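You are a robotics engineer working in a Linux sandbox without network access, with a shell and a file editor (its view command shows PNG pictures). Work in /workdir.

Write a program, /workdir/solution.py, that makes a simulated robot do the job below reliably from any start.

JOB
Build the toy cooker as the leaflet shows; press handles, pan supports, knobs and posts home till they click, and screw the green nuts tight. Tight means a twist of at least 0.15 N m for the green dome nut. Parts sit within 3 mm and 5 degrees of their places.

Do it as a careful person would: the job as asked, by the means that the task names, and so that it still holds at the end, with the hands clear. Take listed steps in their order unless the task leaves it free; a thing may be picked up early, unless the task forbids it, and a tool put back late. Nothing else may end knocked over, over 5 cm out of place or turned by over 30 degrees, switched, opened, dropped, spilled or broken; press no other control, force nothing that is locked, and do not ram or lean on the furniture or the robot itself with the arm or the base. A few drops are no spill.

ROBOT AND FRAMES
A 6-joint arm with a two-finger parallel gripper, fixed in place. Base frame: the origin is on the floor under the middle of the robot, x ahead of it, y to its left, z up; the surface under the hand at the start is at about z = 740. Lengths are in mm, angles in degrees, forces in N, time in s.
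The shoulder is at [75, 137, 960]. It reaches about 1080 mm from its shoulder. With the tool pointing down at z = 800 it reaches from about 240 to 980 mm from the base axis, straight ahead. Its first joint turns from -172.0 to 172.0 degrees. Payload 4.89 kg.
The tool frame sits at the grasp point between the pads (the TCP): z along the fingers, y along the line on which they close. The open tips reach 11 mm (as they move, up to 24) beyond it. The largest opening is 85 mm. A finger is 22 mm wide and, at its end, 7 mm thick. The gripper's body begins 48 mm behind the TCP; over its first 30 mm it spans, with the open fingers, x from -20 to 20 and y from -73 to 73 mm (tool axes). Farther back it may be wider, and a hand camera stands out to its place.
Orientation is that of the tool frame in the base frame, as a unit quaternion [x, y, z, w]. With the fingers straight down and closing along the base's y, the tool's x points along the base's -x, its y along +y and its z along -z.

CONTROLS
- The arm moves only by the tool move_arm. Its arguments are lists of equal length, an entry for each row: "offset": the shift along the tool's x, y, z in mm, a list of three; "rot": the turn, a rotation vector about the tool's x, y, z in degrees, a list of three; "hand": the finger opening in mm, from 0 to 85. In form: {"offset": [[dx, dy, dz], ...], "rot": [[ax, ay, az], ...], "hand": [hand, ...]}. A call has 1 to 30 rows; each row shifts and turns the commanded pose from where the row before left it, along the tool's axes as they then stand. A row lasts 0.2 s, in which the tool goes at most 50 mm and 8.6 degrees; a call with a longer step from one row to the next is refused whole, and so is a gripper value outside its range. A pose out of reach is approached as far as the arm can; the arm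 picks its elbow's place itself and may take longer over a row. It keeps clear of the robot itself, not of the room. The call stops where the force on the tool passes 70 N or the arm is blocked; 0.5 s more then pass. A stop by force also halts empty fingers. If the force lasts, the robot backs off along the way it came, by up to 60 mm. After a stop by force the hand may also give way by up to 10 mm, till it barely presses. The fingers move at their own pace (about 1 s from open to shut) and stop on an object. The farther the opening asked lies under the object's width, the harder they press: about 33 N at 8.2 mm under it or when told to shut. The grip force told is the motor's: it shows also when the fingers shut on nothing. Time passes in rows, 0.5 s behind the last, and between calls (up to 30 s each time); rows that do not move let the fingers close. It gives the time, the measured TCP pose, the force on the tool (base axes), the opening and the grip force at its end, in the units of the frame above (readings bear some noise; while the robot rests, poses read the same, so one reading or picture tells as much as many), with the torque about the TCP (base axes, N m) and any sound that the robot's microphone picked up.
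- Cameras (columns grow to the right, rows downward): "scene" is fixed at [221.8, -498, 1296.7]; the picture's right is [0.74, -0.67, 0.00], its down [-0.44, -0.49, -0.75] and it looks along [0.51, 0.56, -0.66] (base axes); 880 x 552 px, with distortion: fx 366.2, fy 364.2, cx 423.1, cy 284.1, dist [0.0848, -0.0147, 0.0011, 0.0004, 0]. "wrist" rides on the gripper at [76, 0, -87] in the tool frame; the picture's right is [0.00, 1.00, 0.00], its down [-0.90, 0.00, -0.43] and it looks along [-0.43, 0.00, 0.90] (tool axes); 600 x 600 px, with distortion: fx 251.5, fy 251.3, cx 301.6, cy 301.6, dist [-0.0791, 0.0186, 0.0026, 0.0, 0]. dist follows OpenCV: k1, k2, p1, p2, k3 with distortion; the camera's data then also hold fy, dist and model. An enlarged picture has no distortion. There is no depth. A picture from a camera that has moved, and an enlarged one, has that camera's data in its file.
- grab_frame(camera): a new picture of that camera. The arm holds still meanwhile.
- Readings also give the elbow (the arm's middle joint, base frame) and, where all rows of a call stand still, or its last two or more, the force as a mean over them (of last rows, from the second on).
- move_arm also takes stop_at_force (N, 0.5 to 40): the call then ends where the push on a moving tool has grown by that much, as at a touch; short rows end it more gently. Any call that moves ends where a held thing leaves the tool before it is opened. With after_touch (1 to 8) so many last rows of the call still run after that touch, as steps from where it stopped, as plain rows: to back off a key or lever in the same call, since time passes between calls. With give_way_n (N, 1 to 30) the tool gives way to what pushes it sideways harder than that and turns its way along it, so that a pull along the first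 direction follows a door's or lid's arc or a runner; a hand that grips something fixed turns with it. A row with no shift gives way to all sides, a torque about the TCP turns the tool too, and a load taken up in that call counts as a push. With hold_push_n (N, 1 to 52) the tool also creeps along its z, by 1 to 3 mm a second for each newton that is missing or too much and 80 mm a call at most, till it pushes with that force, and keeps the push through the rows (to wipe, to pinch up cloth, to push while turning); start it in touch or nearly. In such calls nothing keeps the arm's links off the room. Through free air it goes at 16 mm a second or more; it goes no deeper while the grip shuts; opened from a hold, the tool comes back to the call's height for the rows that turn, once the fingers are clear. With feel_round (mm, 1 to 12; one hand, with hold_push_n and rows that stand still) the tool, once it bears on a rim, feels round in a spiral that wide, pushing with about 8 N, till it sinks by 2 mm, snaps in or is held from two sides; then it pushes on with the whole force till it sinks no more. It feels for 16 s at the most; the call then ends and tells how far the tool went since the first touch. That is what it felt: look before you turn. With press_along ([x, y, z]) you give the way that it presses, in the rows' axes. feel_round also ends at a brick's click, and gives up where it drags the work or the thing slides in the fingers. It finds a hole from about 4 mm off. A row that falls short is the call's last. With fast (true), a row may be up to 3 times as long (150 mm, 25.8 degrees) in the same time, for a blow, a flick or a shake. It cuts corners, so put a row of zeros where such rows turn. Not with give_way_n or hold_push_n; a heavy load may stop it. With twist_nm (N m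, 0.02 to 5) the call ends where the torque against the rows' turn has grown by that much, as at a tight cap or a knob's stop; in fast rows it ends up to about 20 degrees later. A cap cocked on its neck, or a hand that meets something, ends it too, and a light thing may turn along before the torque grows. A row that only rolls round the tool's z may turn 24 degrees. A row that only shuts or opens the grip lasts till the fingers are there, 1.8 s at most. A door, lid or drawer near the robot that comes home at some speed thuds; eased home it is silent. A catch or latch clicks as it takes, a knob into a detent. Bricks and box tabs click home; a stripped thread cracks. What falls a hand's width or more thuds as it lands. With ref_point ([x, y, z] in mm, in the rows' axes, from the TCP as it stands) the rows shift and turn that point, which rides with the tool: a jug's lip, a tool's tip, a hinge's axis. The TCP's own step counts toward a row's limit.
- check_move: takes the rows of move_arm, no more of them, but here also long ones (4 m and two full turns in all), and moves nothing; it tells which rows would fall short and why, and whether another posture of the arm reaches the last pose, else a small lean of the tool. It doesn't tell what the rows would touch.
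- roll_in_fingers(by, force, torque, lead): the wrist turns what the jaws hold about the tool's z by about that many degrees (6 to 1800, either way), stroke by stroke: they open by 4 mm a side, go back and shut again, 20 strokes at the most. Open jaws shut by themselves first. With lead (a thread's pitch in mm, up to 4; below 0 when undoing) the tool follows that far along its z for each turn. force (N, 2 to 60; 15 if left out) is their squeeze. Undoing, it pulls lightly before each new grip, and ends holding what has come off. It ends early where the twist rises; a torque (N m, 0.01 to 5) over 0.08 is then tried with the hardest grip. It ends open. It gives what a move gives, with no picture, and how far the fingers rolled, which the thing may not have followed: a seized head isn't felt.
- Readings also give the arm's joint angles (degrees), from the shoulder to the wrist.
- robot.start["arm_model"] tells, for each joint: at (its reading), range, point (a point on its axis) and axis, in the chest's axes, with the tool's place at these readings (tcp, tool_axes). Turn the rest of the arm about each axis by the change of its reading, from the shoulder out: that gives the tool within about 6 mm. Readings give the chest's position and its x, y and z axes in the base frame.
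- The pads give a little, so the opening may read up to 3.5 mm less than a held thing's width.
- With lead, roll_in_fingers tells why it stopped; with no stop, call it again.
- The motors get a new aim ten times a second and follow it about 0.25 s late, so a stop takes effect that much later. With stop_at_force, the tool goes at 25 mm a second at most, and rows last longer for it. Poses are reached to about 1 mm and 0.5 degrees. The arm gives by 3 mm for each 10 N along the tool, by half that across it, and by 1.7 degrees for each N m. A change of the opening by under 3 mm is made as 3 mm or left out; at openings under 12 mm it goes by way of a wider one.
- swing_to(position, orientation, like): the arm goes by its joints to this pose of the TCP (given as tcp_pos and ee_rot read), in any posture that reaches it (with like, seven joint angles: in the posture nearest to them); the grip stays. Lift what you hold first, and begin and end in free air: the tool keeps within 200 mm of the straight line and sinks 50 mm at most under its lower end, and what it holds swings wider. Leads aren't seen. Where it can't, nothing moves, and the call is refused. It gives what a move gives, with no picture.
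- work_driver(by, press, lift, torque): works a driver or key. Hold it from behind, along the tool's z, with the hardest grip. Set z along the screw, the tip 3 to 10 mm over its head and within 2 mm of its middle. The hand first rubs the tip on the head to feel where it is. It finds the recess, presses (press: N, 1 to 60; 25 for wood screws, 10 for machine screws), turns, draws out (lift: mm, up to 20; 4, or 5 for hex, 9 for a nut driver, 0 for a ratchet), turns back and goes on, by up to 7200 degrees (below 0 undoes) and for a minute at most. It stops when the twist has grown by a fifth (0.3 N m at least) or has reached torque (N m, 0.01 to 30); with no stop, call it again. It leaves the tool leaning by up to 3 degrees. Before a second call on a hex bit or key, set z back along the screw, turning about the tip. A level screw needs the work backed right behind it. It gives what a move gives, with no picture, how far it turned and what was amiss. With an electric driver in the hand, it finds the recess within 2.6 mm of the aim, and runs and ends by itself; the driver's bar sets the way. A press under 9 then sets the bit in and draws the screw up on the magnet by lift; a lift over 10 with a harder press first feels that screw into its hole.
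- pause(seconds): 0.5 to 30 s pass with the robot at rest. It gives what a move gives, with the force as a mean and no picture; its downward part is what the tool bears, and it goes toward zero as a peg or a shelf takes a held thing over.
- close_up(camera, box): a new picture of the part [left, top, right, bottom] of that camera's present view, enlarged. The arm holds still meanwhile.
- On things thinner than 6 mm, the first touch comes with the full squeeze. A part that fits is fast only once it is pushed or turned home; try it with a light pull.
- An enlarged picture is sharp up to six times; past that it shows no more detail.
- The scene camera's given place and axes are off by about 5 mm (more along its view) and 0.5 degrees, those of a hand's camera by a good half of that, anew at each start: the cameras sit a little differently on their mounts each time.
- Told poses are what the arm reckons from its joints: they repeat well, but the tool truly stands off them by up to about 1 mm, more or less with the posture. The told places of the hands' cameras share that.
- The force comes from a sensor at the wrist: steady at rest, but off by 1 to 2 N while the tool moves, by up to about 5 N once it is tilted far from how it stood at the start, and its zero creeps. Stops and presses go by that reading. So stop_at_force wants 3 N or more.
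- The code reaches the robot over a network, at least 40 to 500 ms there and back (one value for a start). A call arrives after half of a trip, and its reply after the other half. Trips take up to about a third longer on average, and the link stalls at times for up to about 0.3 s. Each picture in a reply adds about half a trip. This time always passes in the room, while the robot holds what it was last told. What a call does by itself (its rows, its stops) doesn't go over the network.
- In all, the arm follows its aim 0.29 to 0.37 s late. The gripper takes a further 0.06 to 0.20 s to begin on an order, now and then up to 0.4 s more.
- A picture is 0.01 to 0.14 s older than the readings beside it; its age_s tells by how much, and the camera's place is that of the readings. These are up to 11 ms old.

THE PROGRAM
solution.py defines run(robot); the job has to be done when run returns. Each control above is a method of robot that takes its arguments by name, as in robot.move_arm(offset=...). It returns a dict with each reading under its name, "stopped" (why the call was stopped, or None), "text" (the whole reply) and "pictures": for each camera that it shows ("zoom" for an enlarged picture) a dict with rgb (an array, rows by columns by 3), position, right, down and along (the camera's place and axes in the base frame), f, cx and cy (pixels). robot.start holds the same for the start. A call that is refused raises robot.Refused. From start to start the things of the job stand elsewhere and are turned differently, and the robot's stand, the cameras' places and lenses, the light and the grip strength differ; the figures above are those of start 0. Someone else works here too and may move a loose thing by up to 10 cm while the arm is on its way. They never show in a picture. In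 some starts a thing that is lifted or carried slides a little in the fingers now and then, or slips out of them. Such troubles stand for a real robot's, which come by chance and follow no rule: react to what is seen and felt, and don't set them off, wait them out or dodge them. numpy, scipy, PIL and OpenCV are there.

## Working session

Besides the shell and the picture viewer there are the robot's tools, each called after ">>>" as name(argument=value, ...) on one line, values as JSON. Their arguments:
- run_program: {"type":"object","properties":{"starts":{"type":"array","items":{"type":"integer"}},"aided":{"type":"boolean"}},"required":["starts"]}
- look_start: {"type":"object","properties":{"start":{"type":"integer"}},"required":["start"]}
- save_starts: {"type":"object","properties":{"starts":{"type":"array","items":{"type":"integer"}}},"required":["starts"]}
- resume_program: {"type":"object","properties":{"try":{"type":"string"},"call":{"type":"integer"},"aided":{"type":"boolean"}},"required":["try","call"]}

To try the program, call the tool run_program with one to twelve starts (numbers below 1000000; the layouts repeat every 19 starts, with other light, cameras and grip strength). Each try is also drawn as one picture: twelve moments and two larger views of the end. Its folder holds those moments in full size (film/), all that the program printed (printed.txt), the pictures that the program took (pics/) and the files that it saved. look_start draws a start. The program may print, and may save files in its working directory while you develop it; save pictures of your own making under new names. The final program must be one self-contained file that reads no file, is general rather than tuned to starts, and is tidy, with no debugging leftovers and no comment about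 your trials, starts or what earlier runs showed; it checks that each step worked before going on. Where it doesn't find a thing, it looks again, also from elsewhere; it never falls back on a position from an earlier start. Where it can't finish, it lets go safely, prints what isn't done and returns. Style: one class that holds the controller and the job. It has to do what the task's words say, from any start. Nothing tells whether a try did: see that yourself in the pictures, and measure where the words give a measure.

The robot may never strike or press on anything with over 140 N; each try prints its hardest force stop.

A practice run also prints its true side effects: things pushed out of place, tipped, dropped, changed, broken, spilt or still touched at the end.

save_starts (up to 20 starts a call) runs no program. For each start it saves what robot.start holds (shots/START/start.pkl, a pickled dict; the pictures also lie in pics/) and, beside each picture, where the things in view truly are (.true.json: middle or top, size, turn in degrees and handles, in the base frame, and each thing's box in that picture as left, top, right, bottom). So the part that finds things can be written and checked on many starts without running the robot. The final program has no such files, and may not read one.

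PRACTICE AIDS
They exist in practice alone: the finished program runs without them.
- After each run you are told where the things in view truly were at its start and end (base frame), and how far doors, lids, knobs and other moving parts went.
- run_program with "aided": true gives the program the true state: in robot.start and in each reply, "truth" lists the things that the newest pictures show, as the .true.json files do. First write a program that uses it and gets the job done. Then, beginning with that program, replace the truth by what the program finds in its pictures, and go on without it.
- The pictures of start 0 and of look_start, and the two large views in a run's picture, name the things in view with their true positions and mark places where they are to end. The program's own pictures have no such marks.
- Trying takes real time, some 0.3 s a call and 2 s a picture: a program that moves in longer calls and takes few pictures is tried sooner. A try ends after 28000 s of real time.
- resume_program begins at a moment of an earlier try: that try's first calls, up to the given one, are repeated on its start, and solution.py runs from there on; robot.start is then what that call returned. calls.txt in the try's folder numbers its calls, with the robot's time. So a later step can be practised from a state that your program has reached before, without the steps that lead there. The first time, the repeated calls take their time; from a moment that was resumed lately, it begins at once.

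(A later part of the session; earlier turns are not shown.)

>>> run_program(starts=[45,54,39,40,41,42,43,46,48,51,55,56])

```text
start 45: the program ran to its end; ended at 1293 s after 466 calls; force stops 0; side effects: none; picture: runs/019_start45/film.png
truly, at the start (base frame, mm): toy cooker body middle [607.0, -154.0, 779.0], turned 106.0 degrees; toy sink middle [642.0, 300.0, 756.0], turned 14.0 degrees; toy spout middle [856.0, -390.0, 748.0], turned -65.0 degrees; toy hob ring middle [442.0, 134.0, 745.0], turned 26.0 degrees; toy hob ring middle [523.0, 242.0, 745.0], turned -105.0 degrees; tiled back panel middle [515.0, -369.0, 788.0], turned -3.0 degrees; blue top rail middle [550.0, 60.0, 745.0], turned 1.0 degrees; red tap handle middle [409.0, -622.0, 749.0], turned 24.0 degrees; blue tap handle middle [691.0, 148.0, 749.0], turned -77.0 degrees; toy pan support middle [713.0, -477.0, 746.0], turned -61.0 degrees; toy cooker knob middle [415.0, -32.0, 749.0], turned 88.0 degrees; grooved post middle [513.0, -418.0, 807.0], turned -93.0 degrees; green dome nut middle [523.0, -498.0, 752.0], turned -45.0 degrees; toy pan support middle [706.0, -586.0, 746.0], turned 53.0 degrees; toy cooker knob middle [601.0, 169.0, 749.0], turned 102.0 degrees; grooved post middle [423.0, -414.0, 807.0], turned -93.0 degrees
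truly, at the end (base frame, mm): toy cooker body middle [606.0, -154.0, 779.0], turned 106.0 degrees; toy sink middle [664.0, -226.0, 798.0], turned -74.0 degrees; toy spout middle [620.0, -238.0, 822.0], turned 106.0 degrees; toy hob ring middle [586.0, -125.0, 805.0], turned -62.0 degrees; toy hob ring middle [565.0, -53.0, 805.0], turned -164.0 degrees; tiled back panel middle [531.0, -174.0, 844.0], turned -74.0 degrees; blue top rail middle [531.0, -175.0, 895.0], turned -74.0 degrees; red tap handle middle [617.0, -284.0, 809.0], turned -16.0 degrees; blue tap handle middle [594.0, -201.0, 809.0], turned -106.0 degrees; toy pan support middle [586.0, -125.0, 817.0], turned -74.0 degrees; toy cooker knob middle [657.0, -105.0, 809.0], turned 88.0 degrees; grooved post middle [567.0, -302.0, 846.0], turned -74.0 degrees; green dome nut middle [567.0, -302.0, 913.0], turned -44.0 degrees; toy pan support middle [565.0, -53.0, 817.0], turned 106.0 degrees; toy cooker knob middle [636.0, -33.0, 809.0], turned 89.0 degrees; grooved post middle [495.0, -48.0, 846.0], turned -74.0 degrees
end at 1292.6 cpu 51

start 54: the program ran to its end; ended at 318 s after 151 calls; force stops 0; side effects: none; picture: runs/019_start54/film.png
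truly, at the start (base frame, mm): toy cooker body middle [753.0, 16.0, 779.0], turned 12.0 degrees; toy sink middle [887.0, 337.0, 756.0], turned -113.0 degrees; toy spout middle [1058.0, -238.0, 748.0], turned -117.0 degrees; toy hob ring middle [621.0, 446.0, 745.0], turned -161.0 degrees; toy hob ring middle [716.0, 294.0, 745.0], turned 6.0 degrees; tiled back panel middle [813.0, -184.0, 788.0], turned -5.0 degrees; blue top rail middle [712.0, 209.0, 745.0], turned -173.0 degrees; red tap handle middle [887.0, -335.0, 749.0], turned 37.0 degrees; blue tap handle middle [940.0, 427.0, 749.0], turned 37.0 degrees; toy pan support middle [815.0, -352.0, 746.0], turned 93.0 degrees; toy cooker knob middle [571.0, 348.0, 749.0], turned -80.0 degrees; grooved post middle [809.0, -234.0, 807.0], turned -95.0 degrees; green dome nut middle [847.0, -541.0, 752.0], turned -119.0 degrees; toy pan support middle [689.0, -362.0, 746.0], turned 176.0 degrees; toy cooker knob middle [625.0, 324.0, 749.0], turned 129.0 degrees; grooved post middle [720.0, -227.0, 807.0], turned -95.0 degrees
truly, at the end (base frame, mm): toy cooker body middle [753.0, 16.0, 779.0], turned 12.0 degrees; toy sink middle [677.0, -36.0, 798.0], turned -168.0 degrees; toy spout middle [1058.0, -238.0, 748.0], turned -117.0 degrees; toy hob ring middle [621.0, 446.0, 745.0], turned -161.0 degrees; toy hob ring middle [716.0, 294.0, 745.0], turned 6.0 degrees; tiled back panel middle [813.0, -184.0, 788.0], turned -5.0 degrees; blue top rail middle [712.0, 209.0, 745.0], turned -173.0 degrees; red tap handle middle [887.0, -335.0, 749.0], turned 37.0 degrees; blue tap handle middle [940.0, 427.0, 749.0], turned 37.0 degrees; toy pan support middle [815.0, -352.0, 746.0], turned 93.0 degrees; toy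 cooker knob middle [571.0, 348.0, 749.0], turned -80.0 degrees; grooved post middle [809.0, -234.0, 807.0], turned -95.0 degrees; green dome nut middle [847.0, -541.0, 752.0], turned -119.0 degrees; toy pan support middle [689.0, -362.0, 746.0], turned 176.0 degrees; toy cooker knob middle [625.0, 324.0, 749.0], turned 129.0 degrees; grooved post middle [720.0, -227.0, 807.0], turned -95.0 degrees
Setback at the spout: no way to take the spout to its seat
Setback at the spout: no way to take the spout to its seat
Setback at the spout: no way to take the spout to its seat
Setback at the spout: no way to take the spout to its seat
Setback at the spout: no way to take the spout to its seat
Setback at the spout: no way to take the spout to its seat
Setback at the spout: no way to take the spout to its seat
Setback at the spout: no way to take the spout to its seat
Not done: spout, red handle, blue handle, ring, ring, support, support, knob, knob, post, post, panel, rail, nut, nut
end at 318.3 cpu 43

start 39: the program ran to its end; ended at 1546 s after 511 calls; force stops 0; side effects: none; picture: runs/019_start39/film.png
truly, at the start (base frame, mm): toy cooker body middle [660.0, 30.0, 779.0], turned 61.0 degrees; toy sink middle [743.0, 262.0, 756.0], turned -175.0 degrees; toy spout middle [767.0, -523.0, 748.0], turned 130.0 degrees; toy hob ring middle [876.0, 168.0, 745.0], turned 151.0 degrees; toy hob ring middle [701.0, 362.0, 745.0], turned 87.0 degrees; tiled back panel middle [748.0, -199.0, 788.0], turned -4.0 degrees; blue top rail middle [812.0, 502.0, 745.0], turned -10.0 degrees; red tap handle middle [553.0, -448.0, 749.0], turned 136.0 degrees; blue tap handle middle [860.0, 405.0, 749.0], turned 99.0 degrees; toy pan support middle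 [924.0, -340.0, 746.0], turned 49.0 degrees; toy cooker knob middle [933.0, 287.0, 749.0], turned -51.0 degrees; grooved post middle [745.0, -249.0, 807.0], turned -94.0 degrees; green dome nut middle [803.0, -452.0, 752.0], turned -175.0 degrees; toy pan support middle [665.0, -348.0, 746.0], turned 156.0 degrees; toy cooker knob middle [550.0, 374.0, 749.0], turned 73.0 degrees; grooved post middle [655.0, -243.0, 807.0], turned -94.0 degrees
truly, at the end (base frame, mm): toy cooker body middle [660.0, 30.0, 779.0], turned 60.0 degrees; toy sink middle [648.0, -61.0, 798.0], turned -120.0 degrees; toy spout middle [609.0, -39.0, 822.0], turned 60.0 degrees; toy hob ring middle [702.0, 130.0, 805.0], turned -180.0 degrees; toy hob ring middle [665.0, 65.0, 805.0], turned 71.0 degrees; tiled back panel middle [592.0, 69.0, 844.0], turned 60.0 degrees; blue top rail middle [592.0, 68.0, 895.0], turned 60.0 degrees; red tap handle middle [575.0, -69.0, 809.0], turned -150.0 degrees; blue tap handle middle [617.0, 6.0, 809.0], turned 2.0 degrees; toy pan support middle [703.0, 130.0, 817.0], turned 60.0 degrees; toy cooker knob middle [730.0, 28.0, 809.0], turned -85.0 degrees; grooved post middle [527.0, -46.0, 846.0], turned 60.0 degrees; green dome nut middle [527.0, -46.0, 913.0], turned 177.0 degrees; toy pan support middle [666.0, 65.0, 817.0], turned 151.0 degrees; toy cooker knob middle [767.0, 94.0, 809.0], turned 45.0 degrees; grooved post middle [657.0, 184.0, 846.0], turned 60.0 degrees
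Setback at the red handle: the red handle is not where it was
end at 1546.1 cpu 63

start 40: the program ran to its end; ended at 1361 s after 443 calls; force stops 0; side effects: none; picture: runs/019_start40/film.png
truly, at the start (base frame, mm): toy cooker body middle [592.0, 20.0, 779.0], turned -90.0 degrees; toy sink middle [606.0, 429.0, 756.0], turned 60.0 degrees; toy spout middle [529.0, -426.0, 748.0], turned 118.0 degrees; toy hob ring middle [423.0, -26.0, 745.0], turned -149.0 degrees; toy hob ring middle [660.0, 540.0, 745.0], turned 134.0 degrees; tiled back panel middle [565.0, -210.0, 788.0], turned 0.0 degrees; blue top rail middle [552.0, 231.0, 745.0], turned -8.0 degrees; red tap handle middle [656.0, -390.0, 749.0], turned -125.0 degrees; blue tap handle middle [639.0, 315.0, 749.0], turned 92.0 degrees; toy pan support middle [764.0, -289.0, 746.0], turned 115.0 degrees; toy cooker knob middle [427.0, 62.0, 749.0], turned 32.0 degrees; grooved post middle [565.0, -260.0, 807.0], turned -90.0 degrees; green dome nut middle [765.0, -457.0, 752.0], turned -161.0 degrees; toy pan support middle [397.0, -128.0, 746.0], turned -111.0 degrees; toy cooker knob middle [505.0, 335.0, 749.0], turned 168.0 degrees; grooved post middle [475.0, -260.0, 807.0], turned -90.0 degrees
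truly, at the end (base frame, mm): toy cooker body middle [592.0, 20.0, 779.0], turned -90.0 degrees; toy sink middle [557.0, 105.0, 798.0], turned -90.0 degrees; toy spout middle [602.0, 106.0, 822.0], turned -89.0 degrees; toy hob ring middle [603.0, -88.0, 805.0], turned 180.0 degrees; toy hob ring middle [604.0, -13.0, 805.0], turned 89.0 degrees; tiled back panel middle [669.0, 21.0, 844.0], turned -90.0 degrees; blue top rail middle [669.0, 21.0, 895.0], turned -90.0 degrees; red tap handle middle [617.0, 148.0, 809.0], turned -31.0 degrees; blue tap handle middle [617.0, 62.0, 809.0], turned 31.0 degrees; toy pan support middle [604.0, -88.0, 817.0], turned 90.0 degrees; toy cooker knob middle [530.0, -13.0, 809.0], turned 30.0 degrees; grooved post middle [670.0, 153.0, 846.0], turned 90.0 degrees; green dome nut middle [670.0, 153.0, 913.0], turned -119.0 degrees; toy pan support middle [604.0, -13.0, 817.0], turned -90.0 degrees; toy cooker knob middle [530.0, -88.0, 809.0], turned 106.0 degrees; grooved post middle [670.0, -111.0, 846.0], turned -90.0 degrees
end at 1361.0 cpu 48

start 41: the program ran to its end; ended at 1282 s after 498 calls; force stops 0; side effects: none; picture: runs/019_start41/film.png
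truly, at the start (base frame, mm): toy cooker body middle [722.0, -46.0, 779.0], turned -87.0 degrees; toy sink middle [882.0, 3.0, 756.0], turned -112.0 degrees; toy spout middle [551.0, -92.0, 748.0], turned 62.0 degrees; toy hob ring middle [767.0, 358.0, 745.0], turned -82.0 degrees; toy hob ring middle [923.0, 283.0, 745.0], turned -160.0 degrees; tiled back panel middle [731.0, -249.0, 788.0], turned 4.0 degrees; blue top rail middle [687.0, 159.0, 745.0], turned 7.0 degrees; red tap handle middle [531.0, -318.0, 749.0], turned 127.0 degrees; blue tap handle middle [675.0, 383.0, 749.0], turned 147.0 degrees; toy pan support middle [765.0, -498.0, 746.0], turned 162.0 degrees; toy cooker knob middle [658.0, 267.0, 749.0], turned 101.0 degrees; grooved post middle [734.0, -298.0, 807.0], turned -86.0 degrees; green dome nut middle [748.0, -389.0, 752.0], turned -58.0 degrees; toy pan support middle [564.0, -437.0, 746.0], turned 32.0 degrees; toy cooker knob middle [876.0, 178.0, 749.0], turned 151.0 degrees; grooved post middle [645.0, -304.0, 807.0], turned -86.0 degrees
truly, at the end (base frame, mm): toy cooker body middle [721.0, -46.0, 779.0], turned -88.0 degrees; toy sink middle [683.0, 37.0, 798.0], turned -88.0 degrees; toy spout middle [727.0, 39.0, 822.0], turned -87.0 degrees; toy hob ring middle [734.0, -79.0, 805.0], turned -110.0 degrees; toy hob ring middle [738.0, -153.0, 805.0], turned 143.0 degrees; tiled back panel middle [800.0, -42.0, 844.0], turned -88.0 degrees; blue top rail middle [799.0, -42.0, 895.0], turned -88.0 degrees; red tap handle middle [741.0, 83.0, 809.0], turned -148.0 degrees; blue tap handle middle [745.0, -3.0, 809.0], turned 91.0 degrees; toy pan support middle [735.0, -78.0, 817.0], turned -178.0 degrees; toy cooker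 knob middle [661.0, -82.0, 809.0], turned 58.0 degrees; grooved post middle [794.0, 89.0, 846.0], turned -87.0 degrees; green dome nut middle [805.0, -175.0, 913.0], turned -55.0 degrees; toy pan support middle [738.0, -153.0, 817.0], turned 2.0 degrees; toy cooker knob middle [664.0, -157.0, 809.0], turned 123.0 degrees; grooved post middle [805.0, -175.0, 846.0], turned -88.0 degrees
end at 1282.2 cpu 51

start 42: the program ran to its end; ended at 909 s after 431 calls; force stops 0; side effects: none; picture: runs/019_start42/film.png
truly, at the start (base frame, mm): toy cooker body middle [707.0, 15.0, 779.0], turned -90.0 degrees; toy sink middle [755.0, 356.0, 756.0], turned 57.0 degrees; toy spout middle [872.0, -26.0, 748.0], turned -44.0 degrees; toy hob ring middle [660.0, 342.0, 745.0], turned -95.0 degrees; toy hob ring middle [916.0, 298.0, 745.0], turned -43.0 degrees; tiled back panel middle [742.0, -244.0, 788.0], turned -13.0 degrees; blue top rail middle [737.0, 205.0, 745.0], turned 1.0 degrees; red tap handle middle [524.0, -370.0, 749.0], turned -148.0 degrees; blue tap handle middle [754.0, 488.0, 749.0], turned -165.0 degrees; toy pan support middle [539.0, -276.0, 746.0], turned 174.0 degrees; toy cooker knob middle [558.0, 2.0, 749.0], turned 165.0 degrees; grooved post middle [731.0, -293.0, 807.0], turned -103.0 degrees; green dome nut middle [860.0, -105.0, 752.0], turned -116.0 degrees; toy pan support middle [622.0, -424.0, 746.0], turned 19.0 degrees; toy cooker knob middle [584.0, 371.0, 749.0], turned -129.0 degrees; grooved post middle [643.0, -273.0, 807.0], turned -103.0 degrees
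truly, at the end (base frame, mm): toy cooker body middle [707.0, 15.0, 779.0], turned -90.0 degrees; toy sink middle [672.0, 100.0, 798.0], turned -91.0 degrees; toy spout middle [717.0, 100.0, 822.0], turned -91.0 degrees; toy hob ring middle [718.0, -93.0, 805.0], turned -171.0 degrees; toy hob ring middle [719.0, -18.0, 805.0], turned -75.0 degrees; tiled back panel middle [739.0, -248.0, 788.0], turned -13.0 degrees; blue top rail middle [737.0, 205.0, 745.0], turned 1.0 degrees; red tap handle middle [732.0, 143.0, 809.0], turned -58.0 degrees; blue tap handle middle [732.0, 57.0, 809.0], turned 119.0 degrees; toy pan support middle [718.0, -93.0, 817.0], turned 180.0 degrees; toy cooker knob middle [645.0, -18.0, 809.0], turned 150.0 degrees; grooved post middle [785.0, 147.0, 846.0], turned 90.0 degrees; green dome nut middle [860.0, -105.0, 752.0], turned -116.0 degrees; toy pan support middle [719.0, -18.0, 817.0], turned -1.0 degrees; toy cooker knob middle [644.0, -93.0, 809.0], turned 179.0 degrees; grooved post middle [784.0, -117.0, 846.0], turned -90.0 degrees
Setback at the panel: the panel met nothing beside its seat
Setback at the panel: the panel met nothing beside its seat
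Setback at the panel: the panel met nothing beside its seat
Setback at the panel: the panel met nothing beside its seat
Setback at the panel: the panel met nothing beside its seat
Setback at the panel: the panel met nothing beside its seat
Setback at the panel: the panel met nothing beside its seat
Setback at the panel: the panel met nothing beside its seat
Not done: panel, rail, nut, nut
end at 909.0 cpu 48

start 43: the program ran to its end; ended at 1028 s after 530 calls; force stops 0; side effects: none; picture: runs/019_start43/film.png
truly, at the start (base frame, mm): toy cooker body middle [666.0, -25.0, 779.0], turned 18.0 degrees; toy sink middle [775.0, 316.0, 756.0], turned -39.0 degrees; toy spout middle [604.0, -466.0, 748.0], turned -61.0 degrees; toy hob ring middle [663.0, 331.0, 745.0], turned 121.0 degrees; toy hob ring middle [671.0, 458.0, 745.0], turned -169.0 degrees; tiled back panel middle [652.0, -231.0, 788.0], turned 4.0 degrees; blue top rail middle [634.0, 205.0, 745.0], turned -1.0 degrees; red tap handle middle [715.0, -377.0, 749.0], turned 18.0 degrees; blue tap handle middle [568.0, 331.0, 749.0], turned -158.0 degrees; toy pan support middle [755.0, -519.0, 746.0], turned 142.0 degrees; toy cooker knob middle [865.0, 452.0, 749.0], turned 22.0 degrees; grooved post middle [656.0, -281.0, 807.0], turned -86.0 degrees; green dome nut middle [694.0, -442.0, 752.0], turned 22.0 degrees; toy pan support middle [579.0, -362.0, 746.0], turned -2.0 degrees; toy cooker knob middle [530.0, 143.0, 749.0], turned 91.0 degrees; grooved post middle [566.0, -288.0, 807.0], turned -86.0 degrees
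truly, at the end (base frame, mm): toy cooker body middle [665.0, -24.0, 779.0], turned 18.0 degrees; toy sink middle [595.0, -83.0, 798.0], turned 18.0 degrees; toy spout middle [581.0, -40.0, 822.0], turned 18.0 degrees; toy hob ring middle [764.0, 20.0, 805.0], turned 95.0 degrees; toy hob ring middle [692.0, -3.0, 805.0], turned 154.0 degrees; tiled back panel middle [645.0, -229.0, 805.0], turned 6.0 degrees; blue top rail middle [634.0, 205.0, 745.0], turned -1.0 degrees; red tap handle middle [535.0, -39.0, 809.0], turned 79.0 degrees; blue tap handle middle [617.0, -13.0, 809.0], turned -104.0 degrees; toy pan support middle [764.0, 20.0, 817.0], turned -162.0 degrees; toy cooker knob middle [715.0, -73.0, 809.0], turned -18.0 degrees; grooved post middle [515.0, 10.0, 846.0], turned 18.0 degrees; green dome nut middle [694.0, -442.0, 752.0], turned 22.0 degrees; toy pan support middle [693.0, -3.0, 817.0], turned 18.0 degrees; toy cooker knob middle [786.0, -51.0, 809.0], turned -12.0 degrees; grooved post middle [767.0, 90.0, 846.0], turned 18.0 degrees
Setback at the panel: the panel met nothing beside its seat
Setback at the panel: the panel met nothing beside its seat
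Setback at the panel: the panel met nothing beside its seat
Setback at the panel: the panel met nothing beside its seat
Setback at the panel: the panel met nothing beside its seat
Setback at the panel: the panel met nothing beside its seat
Setback at the panel: the panel met nothing beside its seat
Setback at the panel: the panel met nothing beside its seat
Not done: panel, rail, nut, nut
end at 1027.4 cpu 51

start 46: the program ran to its end; ended at 1390 s after 495 calls; force stops 0; side effects: none; picture: runs/019_start46/film.png
truly, at the start (base frame, mm): toy cooker body middle [774.0, -155.0, 779.0], turned -8.0 degrees; toy sink middle [886.0, 412.0, 756.0], turned -88.0 degrees; toy spout middle [930.0, -457.0, 748.0], turned -13.0 degrees; toy hob ring middle [865.0, 231.0, 745.0], turned 45.0 degrees; toy hob ring middle [672.0, 405.0, 745.0], turned 96.0 degrees; tiled back panel middle [776.0, -314.0, 788.0], turned 1.0 degrees; blue top rail middle [725.0, 112.0, 745.0], turned -8.0 degrees; red tap handle middle [591.0, -376.0, 749.0], turned 110.0 degrees; blue tap handle middle [1049.0, 295.0, 749.0], turned -105.0 degrees; toy pan support middle [673.0, -614.0, 746.0], turned -174.0 degrees; toy cooker knob middle [666.0, 12.0, 749.0], turned -153.0 degrees; grooved post middle [777.0, -364.0, 807.0], turned -89.0 degrees; green dome nut middle [910.0, -577.0, 752.0], turned -82.0 degrees; toy pan support middle [778.0, -523.0, 746.0], turned -3.0 degrees; toy cooker knob middle [701.0, 233.0, 749.0], turned -8.0 degrees; grooved post middle [687.0, -365.0, 807.0], turned -89.0 degrees
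truly, at the end (base frame, mm): toy cooker body middle [774.0, -155.0, 779.0], turned -8.0 degrees; toy sink middle [685.0, -178.0, 798.0], turned 172.0 degrees; toy spout middle [692.0, -133.0, 822.0], turned -8.0 degrees; toy hob ring middle [883.0, -158.0, 805.0], turned 22.0 degrees; toy hob ring middle [808.0, -148.0, 805.0], turned 43.0 degrees; tiled back panel middle [785.0, -77.0, 844.0], turned -8.0 degrees; blue top rail middle [784.0, -78.0, 895.0], turned -8.0 degrees; red tap handle middle [651.0, -112.0, 809.0], turned 84.0 degrees; blue tap handle middle [736.0, -124.0, 809.0], turned -84.0 degrees; toy pan support middle [883.0, -158.0, 817.0], turned 172.0 degrees; toy cooker knob middle [872.0, -231.0, 809.0], turned -130.0 degrees; grooved post middle [654.0, -59.0, 846.0], turned -9.0 degrees; green dome nut middle [654.0, -59.0, 913.0], turned -71.0 degrees; toy pan support middle [808.0, -148.0, 817.0], turned -8.0 degrees; toy cooker knob middle [798.0, -221.0, 809.0], turned -70.0 degrees; grooved post middle [916.0, -96.0, 846.0], turned -8.0 degrees
end at 1389.7 cpu 55

start 48: the program ran to its end; ended at 1808 s after 585 calls; force stops 0; side effects: none; picture: runs/019_start48/film.png
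truly, at the start (base frame, mm): toy cooker body middle [720.0, -105.0, 779.0], turned -98.0 degrees; toy sink middle [652.0, 211.0, 756.0], turned 156.0 degrees; toy spout middle [911.0, -63.0, 748.0], turned -85.0 degrees; toy hob ring middle [937.0, 196.0, 745.0], turned -32.0 degrees; toy hob ring middle [789.0, 228.0, 745.0], turned -82.0 degrees; tiled back panel middle [776.0, -318.0, 788.0], turned -2.0 degrees; blue top rail middle [723.0, 113.0, 745.0], turned 7.0 degrees; red tap handle middle [577.0, -419.0, 749.0], turned 155.0 degrees; blue tap handle middle [801.0, 306.0, 749.0], turned -10.0 degrees; toy pan support middle [749.0, -575.0, 746.0], turned 158.0 degrees; toy cooker knob middle [883.0, 302.0, 749.0], turned -37.0 degrees; grooved post middle [774.0, -368.0, 807.0], turned -92.0 degrees; green dome nut middle [581.0, -486.0, 752.0], turned -102.0 degrees; toy pan support middle [652.0, -532.0, 746.0], turned -83.0 degrees; toy cooker knob middle [1030.0, 299.0, 749.0], turned -136.0 degrees; grooved post middle [684.0, -365.0, 807.0], turned -92.0 degrees
truly, at the end (base frame, mm): toy cooker body middle [721.0, -105.0, 779.0], turned -98.0 degrees; toy sink middle [698.0, -16.0, 798.0], turned 81.0 degrees; toy spout middle [742.0, -23.0, 822.0], turned -98.0 degrees; toy hob ring middle [728.0, -139.0, 805.0], turned -57.0 degrees; toy hob ring middle [717.0, -214.0, 805.0], turned -152.0 degrees; tiled back panel middle [798.0, -116.0, 844.0], turned -98.0 degrees; blue top rail middle [797.0, -116.0, 895.0], turned -98.0 degrees; red tap handle middle [764.0, 18.0, 809.0], turned -126.0 degrees; blue tap handle middle [751.0, -67.0, 809.0], turned -99.0 degrees; toy pan support middle [717.0, -214.0, 817.0], turned 172.0 degrees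; toy cooker knob middle [643.0, -203.0, 809.0], turned -89.0 degrees; grooved post middle [817.0, 14.0, 846.0], turned -98.0 degrees; green dome nut middle [817.0, 14.0, 913.0], turned -64.0 degrees; toy pan support middle [728.0, -140.0, 817.0], turned -99.0 degrees; toy cooker knob middle [654.0, -129.0, 809.0], turned -158.0 degrees; grooved post middle [778.0, -247.0, 846.0], turned -98.0 degrees
Setback at the spout: the spout did not go into its seat
Setback at the spout: the spout did not go into its seat
end at 1807.9 cpu 64

start 51: the program ran to its end; ended at 1374 s after 713 calls; force stops 0; side effects: none; picture: runs/019_start51/film.png
truly, at the start (base frame, mm): toy cooker body middle [560.0, -157.0, 779.0], turned 152.0 degrees; toy sink middle [670.0, 308.0, 756.0], turned -81.0 degrees; toy spout middle [741.0, -582.0, 748.0], turned 76.0 degrees; toy hob ring middle [707.0, 164.0, 745.0], turned 77.0 degrees; toy hob ring middle [886.0, 243.0, 745.0], turned 60.0 degrees; tiled back panel middle [605.0, -365.0, 788.0], turned 0.0 degrees; blue top rail middle [607.0, 71.0, 745.0], turned 1.0 degrees; red tap handle middle [568.0, -663.0, 749.0], turned 51.0 degrees; blue tap handle middle [588.0, 241.0, 749.0], turned 107.0 degrees; toy pan support middle [563.0, -545.0, 746.0], turned 47.0 degrees; toy cooker knob middle [638.0, 214.0, 749.0], turned 73.0 degrees; grooved post middle [605.0, -415.0, 807.0], turned -90.0 degrees; green dome nut middle [664.0, -489.0, 752.0], turned 47.0 degrees; toy pan support middle [852.0, -472.0, 746.0], turned -4.0 degrees; toy cooker knob middle [434.0, 223.0, 749.0], turned -63.0 degrees; grooved post middle [515.0, -415.0, 807.0], turned -90.0 degrees
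truly, at the end (base frame, mm): toy cooker body middle [559.0, -157.0, 779.0], turned 152.0 degrees; toy sink middle [651.0, -165.0, 798.0], turned 153.0 degrees; toy spout middle [630.0, -205.0, 822.0], turned 153.0 degrees; toy hob ring middle [524.0, -152.0, 805.0], turned -26.0 degrees; toy hob ring middle [458.0, -117.0, 805.0], turned 29.0 degrees; tiled back panel middle [609.0, -366.0, 805.0], turned 3.0 degrees; blue top rail middle [607.0, 71.0, 745.0], turned 1.0 degrees; red tap handle middle [661.0, -238.0, 809.0], turned 34.0 degrees; blue tap handle middle [585.0, -198.0, 809.0], turned 141.0 degrees; toy pan support middle [458.0, -117.0, 817.0], turned 62.0 degrees; toy cooker knob middle [559.0, -87.0, 809.0], turned 75.0 degrees; grooved post middle [640.0, -287.0, 846.0], turned -28.0 degrees; green dome nut middle [664.0, -489.0, 752.0], turned 47.0 degrees; toy pan support middle [524.0, -152.0, 817.0], turned 152.0 degrees; toy cooker knob middle [492.0, -52.0, 809.0], turned -57.0 degrees; grooved post middle [406.0, -165.0, 846.0], turned -28.0 degrees
Setback at the ring: the ring did not come between the fingers as meant
Setback at the support: the support slipped out of the fingers
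Setback at the knob: the knob slipped out of the fingers
Setback at the panel: something is in the way
Setback at the panel: something is in the way
Setback at the panel: something is in the way
Setback at the panel: something is in the way
Setback at the panel: something is in the way
Setback at the panel: something is in the way
Setback at the panel: something is in the way
Setback at the panel: something is in the way
Not done: panel, rail, nut, nut
end at 1374.0 cpu 83

start 55: the program ran to its end; ended at 1337 s after 479 calls; force stops 0; side effects: none; picture: runs/019_start55/film.png
truly, at the start (base frame, mm): toy cooker body middle [715.0, -100.0, 779.0], turned -90.0 degrees; toy sink middle [911.0, 166.0, 756.0], turned 15.0 degrees; toy spout middle [554.0, -177.0, 748.0], turned -144.0 degrees; toy hob ring middle [847.0, 373.0, 745.0], turned -63.0 degrees; toy hob ring middle [620.0, 234.0, 745.0], turned 9.0 degrees; tiled back panel middle [717.0, -329.0, 788.0], turned -3.0 degrees; blue top rail middle [686.0, 114.0, 745.0], turned -8.0 degrees; red tap handle middle [825.0, -457.0, 749.0], turned 15.0 degrees; blue tap handle middle [832.0, 211.0, 749.0], turned 17.0 degrees; toy pan support middle [862.0, -206.0, 746.0], turned 61.0 degrees; toy cooker knob middle [869.0, 41.0, 749.0], turned 117.0 degrees; grooved post middle [714.0, -379.0, 807.0], turned -93.0 degrees; green dome nut middle [742.0, -466.0, 752.0], turned 148.0 degrees; toy pan support middle [613.0, -467.0, 746.0], turned -12.0 degrees; toy cooker knob middle [663.0, 336.0, 749.0], turned -12.0 degrees; grooved post middle [624.0, -375.0, 807.0], turned -93.0 degrees
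truly, at the end (base frame, mm): toy cooker body middle [715.0, -100.0, 779.0], turned -90.0 degrees; toy sink middle [680.0, -15.0, 798.0], turned -91.0 degrees; toy spout middle [724.0, -15.0, 822.0], turned -89.0 degrees; toy hob ring middle [727.0, -208.0, 805.0], turned -137.0 degrees; toy hob ring middle [727.0, -133.0, 805.0], turned -35.0 degrees; tiled back panel middle [792.0, -100.0, 844.0], turned -90.0 degrees; blue top rail middle [792.0, -99.0, 895.0], turned -90.0 degrees; red tap handle middle [740.0, 28.0, 809.0], turned 120.0 degrees; blue tap handle middle [740.0, -58.0, 809.0], turned -29.0 degrees; toy pan support middle [727.0, -208.0, 817.0], turned 0.0 degrees; toy cooker knob middle [653.0, -133.0, 809.0], turned 87.0 degrees; grooved post middle [793.0, 32.0, 846.0], turned -90.0 degrees; green dome nut middle [793.0, 32.0, 913.0], turned 168.0 degrees; toy pan support middle [727.0, -133.0, 817.0], turned 0.0 degrees; toy cooker knob middle [653.0, -208.0, 809.0], turned -57.0 degrees; grooved post middle [793.0, -232.0, 846.0], turned -90.0 degrees
Setback at the support: the support did not come between the fingers as meant
end at 1337.0 cpu 56

start 56: the program ran to its end; ended at 1322 s after 489 calls; force stops 0; side effects: none; picture: runs/019_start56/film.png
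truly, at the start (base frame, mm): toy cooker body middle [666.0, -103.0, 779.0], turned -91.0 degrees; toy sink middle [794.0, 216.0, 756.0], turned 174.0 degrees; toy spout middle [908.0, -523.0, 748.0], turned 168.0 degrees; toy hob ring middle [568.0, 226.0, 745.0], turned -102.0 degrees; toy hob ring middle [991.0, 162.0, 745.0], turned 162.0 degrees; tiled back panel middle [714.0, -304.0, 788.0], turned 0.0 degrees; blue top rail middle [694.0, 110.0, 745.0], turned -7.0 degrees; red tap handle middle [869.0, -118.0, 749.0], turned -137.0 degrees; blue tap handle middle [914.0, 281.0, 749.0], turned 32.0 degrees; toy pan support middle [804.0, -472.0, 746.0], turned 84.0 degrees; toy cooker knob middle [706.0, 209.0, 749.0], turned 131.0 degrees; grooved post middle [714.0, -354.0, 807.0], turned -90.0 degrees; green dome nut middle [756.0, -656.0, 752.0], turned 56.0 degrees; toy pan support middle [624.0, -514.0, 746.0], turned -180.0 degrees; toy cooker knob middle [699.0, 279.0, 749.0], turned -97.0 degrees; grooved post middle [624.0, -354.0, 807.0], turned -90.0 degrees
truly, at the end (base frame, mm): toy cooker body middle [666.0, -103.0, 779.0], turned -91.0 degrees; toy sink middle [632.0, -18.0, 798.0], turned 89.0 degrees; toy spout middle [677.0, -19.0, 822.0], turned -90.0 degrees; toy hob ring middle [678.0, -136.0, 805.0], turned -151.0 degrees; toy hob ring middle [677.0, -211.0, 805.0], turned 102.0 degrees; tiled back panel middle [744.0, -104.0, 844.0], turned -91.0 degrees; blue top rail middle [744.0, -103.0, 895.0], turned -91.0 degrees; red tap handle middle [692.0, 25.0, 809.0], turned -91.0 degrees; blue tap handle middle [691.0, -61.0, 809.0], turned -29.0 degrees; toy pan support middle [677.0, -211.0, 817.0], turned 90.0 degrees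; toy cooker knob middle [604.0, -135.0, 809.0], turned 133.0 degrees; grooved post middle [745.0, 28.0, 846.0], turned -91.0 degrees; green dome nut middle [745.0, 28.0, 913.0], turned 74.0 degrees; toy pan support middle [678.0, -136.0, 817.0], turned 180.0 degrees; toy cooker knob middle [603.0, -210.0, 809.0], turned -139.0 degrees; grooved post middle [743.0, -236.0, 846.0], turned -91.0 degrees
Setback at the red handle: the red handle is not where it was
end at 1322.1 cpu 62
```

```bash
cd /workdir && for s in 42 43 51; do echo == $s; sed -n '/===== 12/,$p' runs/019_start$s/log.txt | cut -c1-200 | head -30; done
```

```text
== 42
[311 707] ===== 12 panel
[314 714] look panel [ 1.57 -0.25  0.    0.    0.   -0.08] share 0.96 213 221
[318 723] grip panel lean 0 skew 0 off [-0.19  0.   -1.22] width 4.8 force 27.0 [-0.1, 0.9, 0.8]
[322 732] load panel [-0.1  0.  -0.   0.   0.   0.1] 0.89 120 148
[322 732] load panel [ 1.2  0.1  3.9  0.   0.7 -0. ] 0.91 124 148
[323 732] body [-0.18 -0.65  0.05  0.    0.    0.02] share 0.86
[326 739] gauged off [-0.56 -6.87 86.69 -0.09  0.61  0.21] F [-0.3, 0.4, 5.1] M [0.18, 0.08, 0.03] w 4.8 clicks 8 
[328 740] load panel [-1.3  0.2 -0.   0.   0.  -0.1] 0.95 131 149
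[336 753] above off [ 0.03 -0.19 93.19 -0.36 -0.    0.21] F [0.2, 0.7, -1.2] M [-0.07, 0.08, 0.0] w 4.8 clicks 8 
[337 755] down off [ 0.26 -0.19 87.95 -0.36 -0.16  0.21] F [0.6, 0.5, 0.1] M [-0.06, 0.06, 0.0] w 4.8 clicks 8 stopped in row 7: the force on
[338 755] load panel [-0.  -0.   0.  -0.  -0.   0.1] 0.95 133 149
[340 757] load panel [-0. -0. -0. -0. -0.  0.] 0.88 119 149
[340 757] load panel [ 0.1  0.   0.   0.  -0.4 -0. ] 0.91 126 148
[343 764] gauged off [-0.41 -6.04 82.24  0.21  0.73  0.17] F [-0.1, -1.6, 3.6] M [0.21, 0.11, 0.07] w 4.8 clicks 8 
[345 765] load panel [-3.  -0.1 -0.  -0.   0.  -0.2] 0.98 145 151
[353 778] above off [-1.43 -0.92 93.4  -0.12  0.16  0.02] F [-5.6, -0.3, -1.6] M [-0.23, 0.46, 0.67] w 5.6 clicks 8 
[354 779] down off [-2.15 -0.63 88.28 -0.2   0.73  0.51] F [-4.7, 0.1, -0.7] M [-0.17, 0.34, 0.56] w 5.6 clicks 8 stopped in row 6: the force on
[355 779] load panel [ 0.1  0.1  0.   0.   0.  -1.4] 0.96 138 152
[357 782] load panel [ 0.2 -0.   0.  -0.  -0.2 -0.1] 0.97 139 151
[357 782] load panel [ 1.6 -0.   3.8 -0.   0.5 -0.1] 0.97 139 151
[360 787] gauged off [ -0.04  -4.52 102.49   0.83   0.33  -1.56] F [-0.1, -2.1, 3.2] M [0.17, 0.11, 0.07] w 4.8 clicks 8 
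[362 789] load panel [ 5.2 -0.2  0.  -0.  -0.  -0.8] 0.61 36 156
[370 801] above off [ 0.74  0.62 92.8   0.05  0.14  0.19] F [0.2, 1.4, -1.5] M [-0.19, 0.06, 0.0] w 4.8 clicks 8 
[371 804] down off [ 1.74  0.33 83.9   0.05  0.14  0.19] F [0.2, 1.2, -0.7] M [-0.15, 0.04, 0.0] w 4.8 clicks 8 
[372 804] load panel [ 0.  0.  0.  0. -0. -0.] 0.63 40 156
[373 806] further off [ 0.48  0.61 71.65  0.21 -0.02  0.34] F [1.5, 3.3, -2.3] M [-0.13, 0.04, -0.01] w 4.8 clicks 8 stopped in row 6: the force on
[375 808] load panel [-0.   0.1 -0.1  0.   0.1 -0. ] 0.57 25 157
[375 808] load panel [-0.7 -0.2  3.9 -0.1 11.2  0.4] 0.82 84 154
[378 816] SETBACK the panel met nothing beside its seat
[380 817] load panel [-0.1 -0.4 -0.1 -0.1  0.1  0.3] 0.91 133 167
== 43
[308 684] ===== 12 panel
[311 691] look panel [ 0.65 -0.25  0.    0.    0.    0.1 ] share 0.96 233 235
[315 700] grip panel lean 0 skew 0 off [-0.38 -0.    0.11] width 4.9 force 28.3 [-0.7, -1.4, -0.1]
[319 709] load panel [-0.7  0.1  0.2  0.  -0.2  0.3] 0.9 129 157
[319 709] load panel [-0.7  0.1  0.3  0.  -0.5  0.3] 0.9 129 157
[320 709] body [-0.13  0.27 -0.05  0.    0.    0.03] share 0.79
[323 715] gauged off [-0.27 -6.98 87.1  -0.31  0.15 -0.03] F [1.6, 0.1, 4.2] M [-0.12, 0.23, 0.0] w 4.9 clicks 8 
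[325 717] load panel [-1.1  0.3  0.   0.1 -0.   0. ] 0.98 152 158
[333 729] above off [-0.19  0.62 93.55  0.07  0.1   0.05] F [-0.1, -0.5, -1.0] M [0.09, -0.07, -0.02] w 4.9 clicks 8 
[334 731] down off [-0.19  0.47 88.62  0.01  0.45  0.04] F [1.1, 0.9, -0.1] M [-0.09, 0.06, 0.0] w 4.9 clicks 8 stopped in row 6: the force on
[335 731] load panel [-0.1  0.2 -0.   0.  -0.  -0.1] 0.88 122 158
[337 734] load panel [ 0.1  0.   0.   0.  -0.1 -0. ] 0.94 144 158
[337 734] load panel [ 0.2  0.   0.2  0.  -0.5  0. ] 0.94 144 158
[340 740] gauged off [-0.26 -7.56 86.49 -0.27  0.16 -0.06] F [1.6, 0.6, 2.8] M [-0.07, 0.34, -0.02] w 4.9 clicks 8 
[342 741] load panel [-1.1  0.3  0.   0.1  0.   0. ] 0.98 156 160
[350 754] above off [-0.59  0.02 93.    0.04 -0.02  0.13] F [4.2, -4.9, -2.2] M [-0.29, -0.3, 0.63] w 5.5 clicks 8 
[351 755] down off [-1.31 -1.1  91.38 -0.38  0.28  0.36] F [2.6, -5.0, -1.9] M [-0.26, -0.22, 0.58] w 5.5 clicks 8 stopped in row 4: the force on
[352 755] load panel [-0.  -0.2  0.  -0.   0.  -0.9] 0.78 143 159
[354 758] load panel [ 0.2  0.2 -0.   0.  -0.1 -0.1] 0.98 157 159
[354 758] load panel [ 0.4  0.2  0.1  0.  -0.5 -0.1] 0.98 157 159
[357 763] gauged off [ -0.62  -4.21 101.34   0.89   0.46  -1.83] F [2.4, 0.3, 3.6] M [0.03, 0.29, -0.03] w 4.9 clicks 8 
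[359 765] load panel [ 4.9 -0.4  0.   0.2  0.   0.1] 0.68 86 158
[367 777] above off [ 0.99  0.2  93.37 -0.   -0.16  0.2 ] F [0.4, -0.1, -1.3] M [0.0, 0.09, -0.03] w 4.9 clicks 8 
[368 780] down off [ 1.08  0.17 83.97 -0.   -0.16  0.2 ] F [0.3, -0.1, -0.4] M [0.01, 0.05, -0.02] w 4.9 clicks 8 
[369 780] load panel [-0.1 -0.2  0.   0.1  0.   0.2] 0.48 34 156
[370 782] further off [ 0.28 -0.21 77.33 -0.1  -0.03  0.2 ] F [-3.5, -0.7, 0.6] M [-0.08, -0.01, -0.04] w 4.9 clicks 8 stopped in row 4: the force on
[372 784] load panel [-0.  -0.1 -0.   0.1  0.1  0.1] 0.83 122 160
[372 784] load panel [1.  0.  4.1 0.2 1.4 0.1] 0.84 126 162
[375 791] SETBACK the panel met nothing beside its seat
[377 793] load panel [ 0.  -0.1 -0.   0.1  0.1  0.1] 0.81 110 160
== 51
[483 1052] ===== 12 panel
[486 1059] look panel [ 1.12 -4.33  0.    0.    0.   -0.76] share 0.95 104 136
[490 1067] grip panel lean 0 skew 0 off [-0.34 -0.   -0.43] width 5.3 force 26.4 [-0.3, 4.1, 1.3]
[494 1074] load panel [ 0.1  0.1 -0.   0.1  0.1  0.3] 0.91 70 148
[494 1074] load panel [ 0.   0.1 -0.   0.1  0.3  0.3] 0.92 76 148
[495 1074] body [-0.09 -0.29  0.03  0.    0.   -0.09] share 0.89
[498 1081] gauged off [-0.84 -7.5  80.46 -0.23  0.25  0.25] F [1.9, 0.0, 3.8] M [-0.08, 0.24, 0.05] w 4.8 clicks 8 
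[500 1082] load panel [-0.2  0.3  0.   0.1 -0.   0. ] 0.0 11 133
[508 1094] above off [ 0.24  0.43 93.45 -0.08 -0.14  0.14] F [5.6, -1.8, 1.1] M [-0.32, -0.29, -0.02] w 4.8 clicks 8 
[509 1095] down off [ 0.07  0.21 91.94 -0.14 -0.39  0.14] F [2.7, 0.0, -0.8] M [-0.36, -0.27, 0.02] w 4.8 clicks 8 stopped in row 5: the force on
[510 1095] load panel [ 5.   0.3  0.   0.2 -0.   0. ] 0.0 49 149
[512 1097] load panel [ 0.1  0.3  0.1  0.3 -0.1  0.1] 0.0 67 145
[512 1097] load panel [ 0.3 -0.   9.8  0.1  0.5  0.1] 0.94 89 133
[515 1103] gauged off [-2.73 -7.51 78.87 -0.07  1.96  0.08] F [0.1, 0.1, 2.9] M [0.0, 0.09, 0.01] w 4.8 clicks 8 
[517 1104] load panel [-5.2  0.1 -0.   0.1  0.   0.1] 0.75 22 138
[524 1114] above off [-0.89 -0.15 93.25  0.01  0.03 -0.03] F [-3.0, -4.1, -0.9] M [-0.55, -0.12, 0.63] w 5.5 clicks 8 
[525 1116] down off [-1.02 -0.27 91.4  -0.37  0.17  0.56] F [-1.9, -3.1, -0.3] M [-0.57, 0.19, 0.6] w 5.5 clicks 8 stopped in row 4: the force on
[526 1116] load panel [ 0.  -0.1 -0.  -0.  -0.  -1. ] 0.64 -12 132
[528 1118] load panel [ 0.1 -0.1 -0.   0.1  0.   0. ] 0.77 38 138
[528 1118] load panel [ 1.4  0.1  4.2  0.1  0.7 -0.1] 0.8 49 133
[531 1123] gauged off [ -0.24  -4.83 102.48   1.41   0.29  -1.72] F [0.9, 1.3, 3.9] M [-0.17, 0.24, 0.01] w 4.8 clicks 8 
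[533 1125] load panel [ 3.6 -0.7  0.  -0.2  0.  -1.6] 0.63 28 150
[538 1132] above off [ 1.04  0.36 92.49  0.15  0.07 -0.15] F [0.5, 0.8, 0.0] M [-0.15, 0.09, 0.0] w 4.8 clicks 8 
[539 1134] down off [ 1.27  0.14 83.69  0.15  0.07 -0.15] F [-0.2, 0.6, 1.0] M [-0.12, -0.03, 0.01] w 4.8 clicks 8 
[540 1134] load panel [ 0.  -0.5  0.  -0.1 -0.   0.3] 0.78 78 142
[541 1136] further off [ 1.69  0.15 71.14  0.23  0.21 -0.15] F [0.4, 0.9, 1.2] M [-0.16, 0.01, 0.01] w 4.8 clicks 8 stopped in row 6: the force on
[543 1138] load panel [-0.  -0.1 -0.  -0.1  0.   0.1] 0.66 38 144
[543 1138] load panel [ -0.7  -0.3 -10.    0.   -0.    0.7] 0.66 125 149
[546 1145] gauged off [ 0.25 -7.71 76.81 -0.49  0.27  0.1 ] F [1.9, 0.4, 4.1] M [-0.14, 0.15, 0.0] w 4.8 clicks 8 
[548 1147] load panel [-4.7 -0.2 -0.   0.5  0.   0.5] 0.59 62 144
```

```bash
cd /workdir && for s in 45 39 40 41 46 48 55 56; do echo == $s; sed -n '/===== 12/,/===== 13/p' runs/019_start$s/log.txt | grep -E "load|gauged|down|further|sits" | cut -c1-170 | head -12; done
```

```text
== 45
[335 713] load panel [-0.2 -0.1  0.1 -0.  -0.1  0.2] 0.92 135 153
[335 713] load panel [-0.2 -0.1  0.2 -0.  -0.3  0.2] 0.93 137 153
[339 719] gauged off [ 0.23 -6.63 89.14 -0.03  0.16 -0.1 ] F [-1.1, 1.4, 3.8] M [-0.16, -0.11, 0.03] w 4.7 clicks 8 
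[341 721] load panel [-0.4  0.2 -0.   0.  -0.  -0.1] 0.98 153 153
[349 734] down off [-0.26 -0.35 84.4  -0.04 -0.   -0.01] F [-0.9, 0.6, 1.4] M [-0.07, -0.13, 0.02] w 4.7 clicks 8 
[350 734] load panel [-0.  0.  0.  0. -0.  0.] 0.97 141 153
[351 739] further off [ 0.54 -0.23  0.56 -0.07 -0.16 -0.01] F [-0.4, 0.4, 0.6] M [-0.1, -0.07, 0.01] w 4.7 clicks 8 stopped in row 24: the force o
[364 770] sits panel [ 0.01 -0.01  0.05] share 0.69 286 726
== 39
[377 922] load panel [-0.  -0.3 -0.1 -0.1  0.1  0.4] 0.89 120 148
[377 922] load panel [-0.2 -0.3 -0.3 -0.1  0.3  0.4] 0.89 122 148
[381 931] gauged off [-0.69 -6.71 88.57  0.01  0.22  0.16] F [-1.9, -0.2, 4.6] M [0.0, -0.06, -0.01] w 5.0 clicks 8 
[383 932] load panel [-0.6 -0.3  0.  -0.1 -0.   0.2] 0.97 138 148
[386 940] down off [ 0.82 -0.29 83.53 -0.   -0.1  -0.  ] F [-1.2, -0.1, -0.5] M [0.0, -0.16, 0.0] w 5.0 clicks 8 
[387 940] load panel [-0.  -0.1 -0.  -0.   0.   0.1] 0.97 136 152
[388 946] further off [ 0.57  0.14  0.23 -0.   -0.1  -0.  ] F [-1.4, 0.0, 1.3] M [-0.09, -0.09, -0.03] w 5.0 clicks 8 stopped in row 24: the force o
[400 976] sits panel [0.61 0.14 0.82] share 0.51 0 762
== 40
[303 742] load panel [-0.  -0.  -0.1 -0.   0.1  0.1] 0.0 102 140
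[303 742] load panel [ 0.2  0.   4.3  0.   0.7 -0. ] 0.92 115 137
[307 749] gauged off [-0.35 -7.39 87.53 -0.   -0.31 -0.01] F [-1.3, 3.8, 4.7] M [0.08, -0.13, -0.01] w 5.0 clicks 8 
[309 751] load panel [-0.4  0.  -0.   0.   0.   0.2] 0.95 137 149
[316 765] down off [ 0.13  0.03 84.37 -0.08  0.08 -0.2 ] F [-0.6, -0.6, -0.1] M [0.1, -0.11, 0.01] w 5.0 clicks 8 
[317 765] load panel [-0.  0. -0.  0. -0. -0.] 0.89 117 149
[318 772] further off [-0.13  0.23  0.33 -0.08 -0.08 -0.2 ] F [-0.2, -0.7, 0.2] M [0.03, -0.14, 0.04] w 5.0 clicks 8 stopped in row 24: the force o
[330 799] sits panel [0.05 0.54 0.16] share 0.64 72 712
== 41
[339 671] load panel [ 0.2  0.1 -0.   0.   0.  -0. ] 0.82 106 160
[339 671] load panel [ 0.2  0.1  3.5  0.  10.6 -0.1] 0.84 130 162
[343 677] gauged off [-0.51 -6.82 89.24  0.39 -0.23  0.42] F [0.5, 0.3, 4.7] M [0.02, 0.14, 0.05] w 4.8 clicks 8 
[345 678] load panel [-0.1 -0.3  0.  -0.1 -0.  -0.2] 0.94 144 160
[354 691] down off [-0.05  0.17 84.24  0.1   0.16  0.08] F [0.6, 0.2, -1.0] M [-0.01, 0.09, 0.04] w 4.8 clicks 8 
[355 691] load panel [-0.  -0.1  0.  -0.1  0.   0.1] 0.81 123 155
[356 697] further off [0.02 0.77 0.3  0.09 0.   0.08] F [0.0, 0.4, 0.8] M [-0.13, 0.0, 0.04] w 4.8 clicks 8 stopped in row 23: the force o
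[369 726] sits panel [0.27 0.49 0.49] share 0.60 22 706
== 46
[351 779] load panel [-0.  -0.   0.1 -0.  -0.1  0.3] 0.89 129 155
[351 779] load panel [2.3 0.2 8.1 0.  2.1 0.2] 0.94 142 156
[355 786] gauged off [ 0.14 -7.32 89.39 -0.22 -0.15 -0.2 ] F [-0.2, 0.4, 4.3] M [-0.04, 0.02, 0.0] w 4.8 clicks 8 
[357 788] load panel [-0.2  0.1  0.   0.  -0.   0.1] 0.98 148 156
[360 794] down off [ 0.68  0.21 83.72  0.23 -0.32  0.06] F [0.0, 0.6, -0.4] M [-0.08, 0.01, 0.0] w 4.8 clicks 8 
[361 794] load panel [ 0. -0.  0. -0.  0.  0.] 0.94 131 157
[362 800] further off [ 0.54 -0.    0.48  0.22 -0.21  0.06] F [0.0, 0.5, -0.2] M [-0.07, -0.04, 0.01] w 4.8 clicks 8 stopped in row 24: the force o
[374 829] sits panel [ 0.11 -0.02  0.39] share 0.37 327 827
== 48
[376 1003] load panel [-0.1  0.1 -0.   0.   0.  -0.1] 0.87 118 146
[376 1003] load panel [ 2.1 -0.3  8.5 -0.   1.4 -0.1] 0.9 119 145
[380 1012] gauged off [-1.2  -6.33 85.76  0.12  0.35  0.04] F [-0.7, 0.5, 4.3] M [0.13, -0.02, 0.01] w 4.8 clicks 8 
[382 1014] load panel [-1.4  0.1  0.   0.   0.  -0.1] 0.96 134 146
[389 1029] down off [ 0.74  0.91 84.54  0.42 -0.38  0.15] F [-0.7, -1.1, -0.2] M [0.05, -0.1, -0.02] w 4.8 clicks 8 
[390 1029] load panel [-0.  0. -0.  0. -0.  0.] 0.87 106 146
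[391 1035] further off [ 0.6   0.73  3.26  0.28 -0.71  0.15] F [-0.2, -0.3, 1.1] M [0.08, -0.04, 0.01] w 4.8 clicks 8 stopped in row 23: the force o
[393 1039] load panel [-0.2 -0.  -0.  -0.   0.   0.1] 0.85 112 146
[393 1039] load panel [ 1.   0.   4.1  0.   0.4 -0.1] 0.9 119 145
[396 1047] gauged off [ 0.67  7.89 86.55  0.07  0.13  0.05] F [0.1, -1.5, 3.0] M [0.18, -0.01, -0.02] w 4.8 clicks 8 
[398 1050] load panel [-0.9  0.  -0.   0.  -0.  -0.2] 0.98 141 149
[404 1062] down off [-0.94  0.2  90.83  0.31  0.18 -0.52] F [3.5, -3.9, 1.4] M [-0.09, -0.26, -0.43] w 5.5 clicks 8 stopped in row 5: the force on
== 55
[346 737] load panel [ 0.1  0.2  0.1  0.  -0.2 -0.2] 0.89 131 159
[346 737] load panel [ 1.4  0.1  4.4  0.   0.5 -0.2] 0.9 134 158
[350 743] gauged off [-0.39 -6.8  89.4  -0.12 -0.09  0.18] F [-0.5, 0.1, 4.1] M [0.11, -0.03, 0.0] w 4.8 clicks 8 
[352 745] load panel [-0.1  0.2  0.   0.  -0.  -0. ] 0.98 156 158
[357 754] down off [-0.28  0.03 83.57  0.2   0.08 -0.13] F [-0.1, -0.4, -0.3] M [0.09, -0.03, 0.0] w 4.8 clicks 8 
[358 754] load panel [-0.   0.1  0.   0.   0.  -0.1] 0.97 146 158
[359 759] further off [ 0.36  0.35  0.33  0.2  -0.08 -0.05] F [-0.9, -0.2, 3.9] M [0.0, -0.03, -0.01] w 4.8 clicks 8 
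[372 791] sits panel [0.24 0.53 0.36] share 0.52 25 693
== 56
[347 746] load panel [ 0.1 -0.   0.1 -0.  -0.1  0.1] 0.97 147 155
[347 746] load panel [ 1.4 -0.1  4.4 -0.   0.5  0.1] 0.97 146 154
[351 752] gauged off [-0.67 -6.49 87.28  0.08  0.43 -0.05] F [-0.5, 0.2, 5.6] M [0.21, 0.02, 0.01] w 4.8 clicks 8 
[353 754] load panel [-1.2  0.  -0.   0.  -0.  -0.1] 0.98 154 156
[358 763] down off [ 0.52 -0.23 84.12  0.08 -0.08  0.02] F [-0.8, 0.2, -1.1] M [-0.1, -0.16, -0.01] w 4.8 clicks 8 
[359 763] load panel [-0.  0.  0.  0.  0. -0.] 0.96 141 155
[360 768] further off [ 1.46  0.1   2.11  0.16 -0.32  0.02] F [0.6, -0.8, 0.4] M [0.08, -0.02, -0.01] w 4.8 clicks 8 stopped in row 23: the force o
[372 792] sits panel [ 0.35 -0.02  0.6 ] share 0.64 66 716
```

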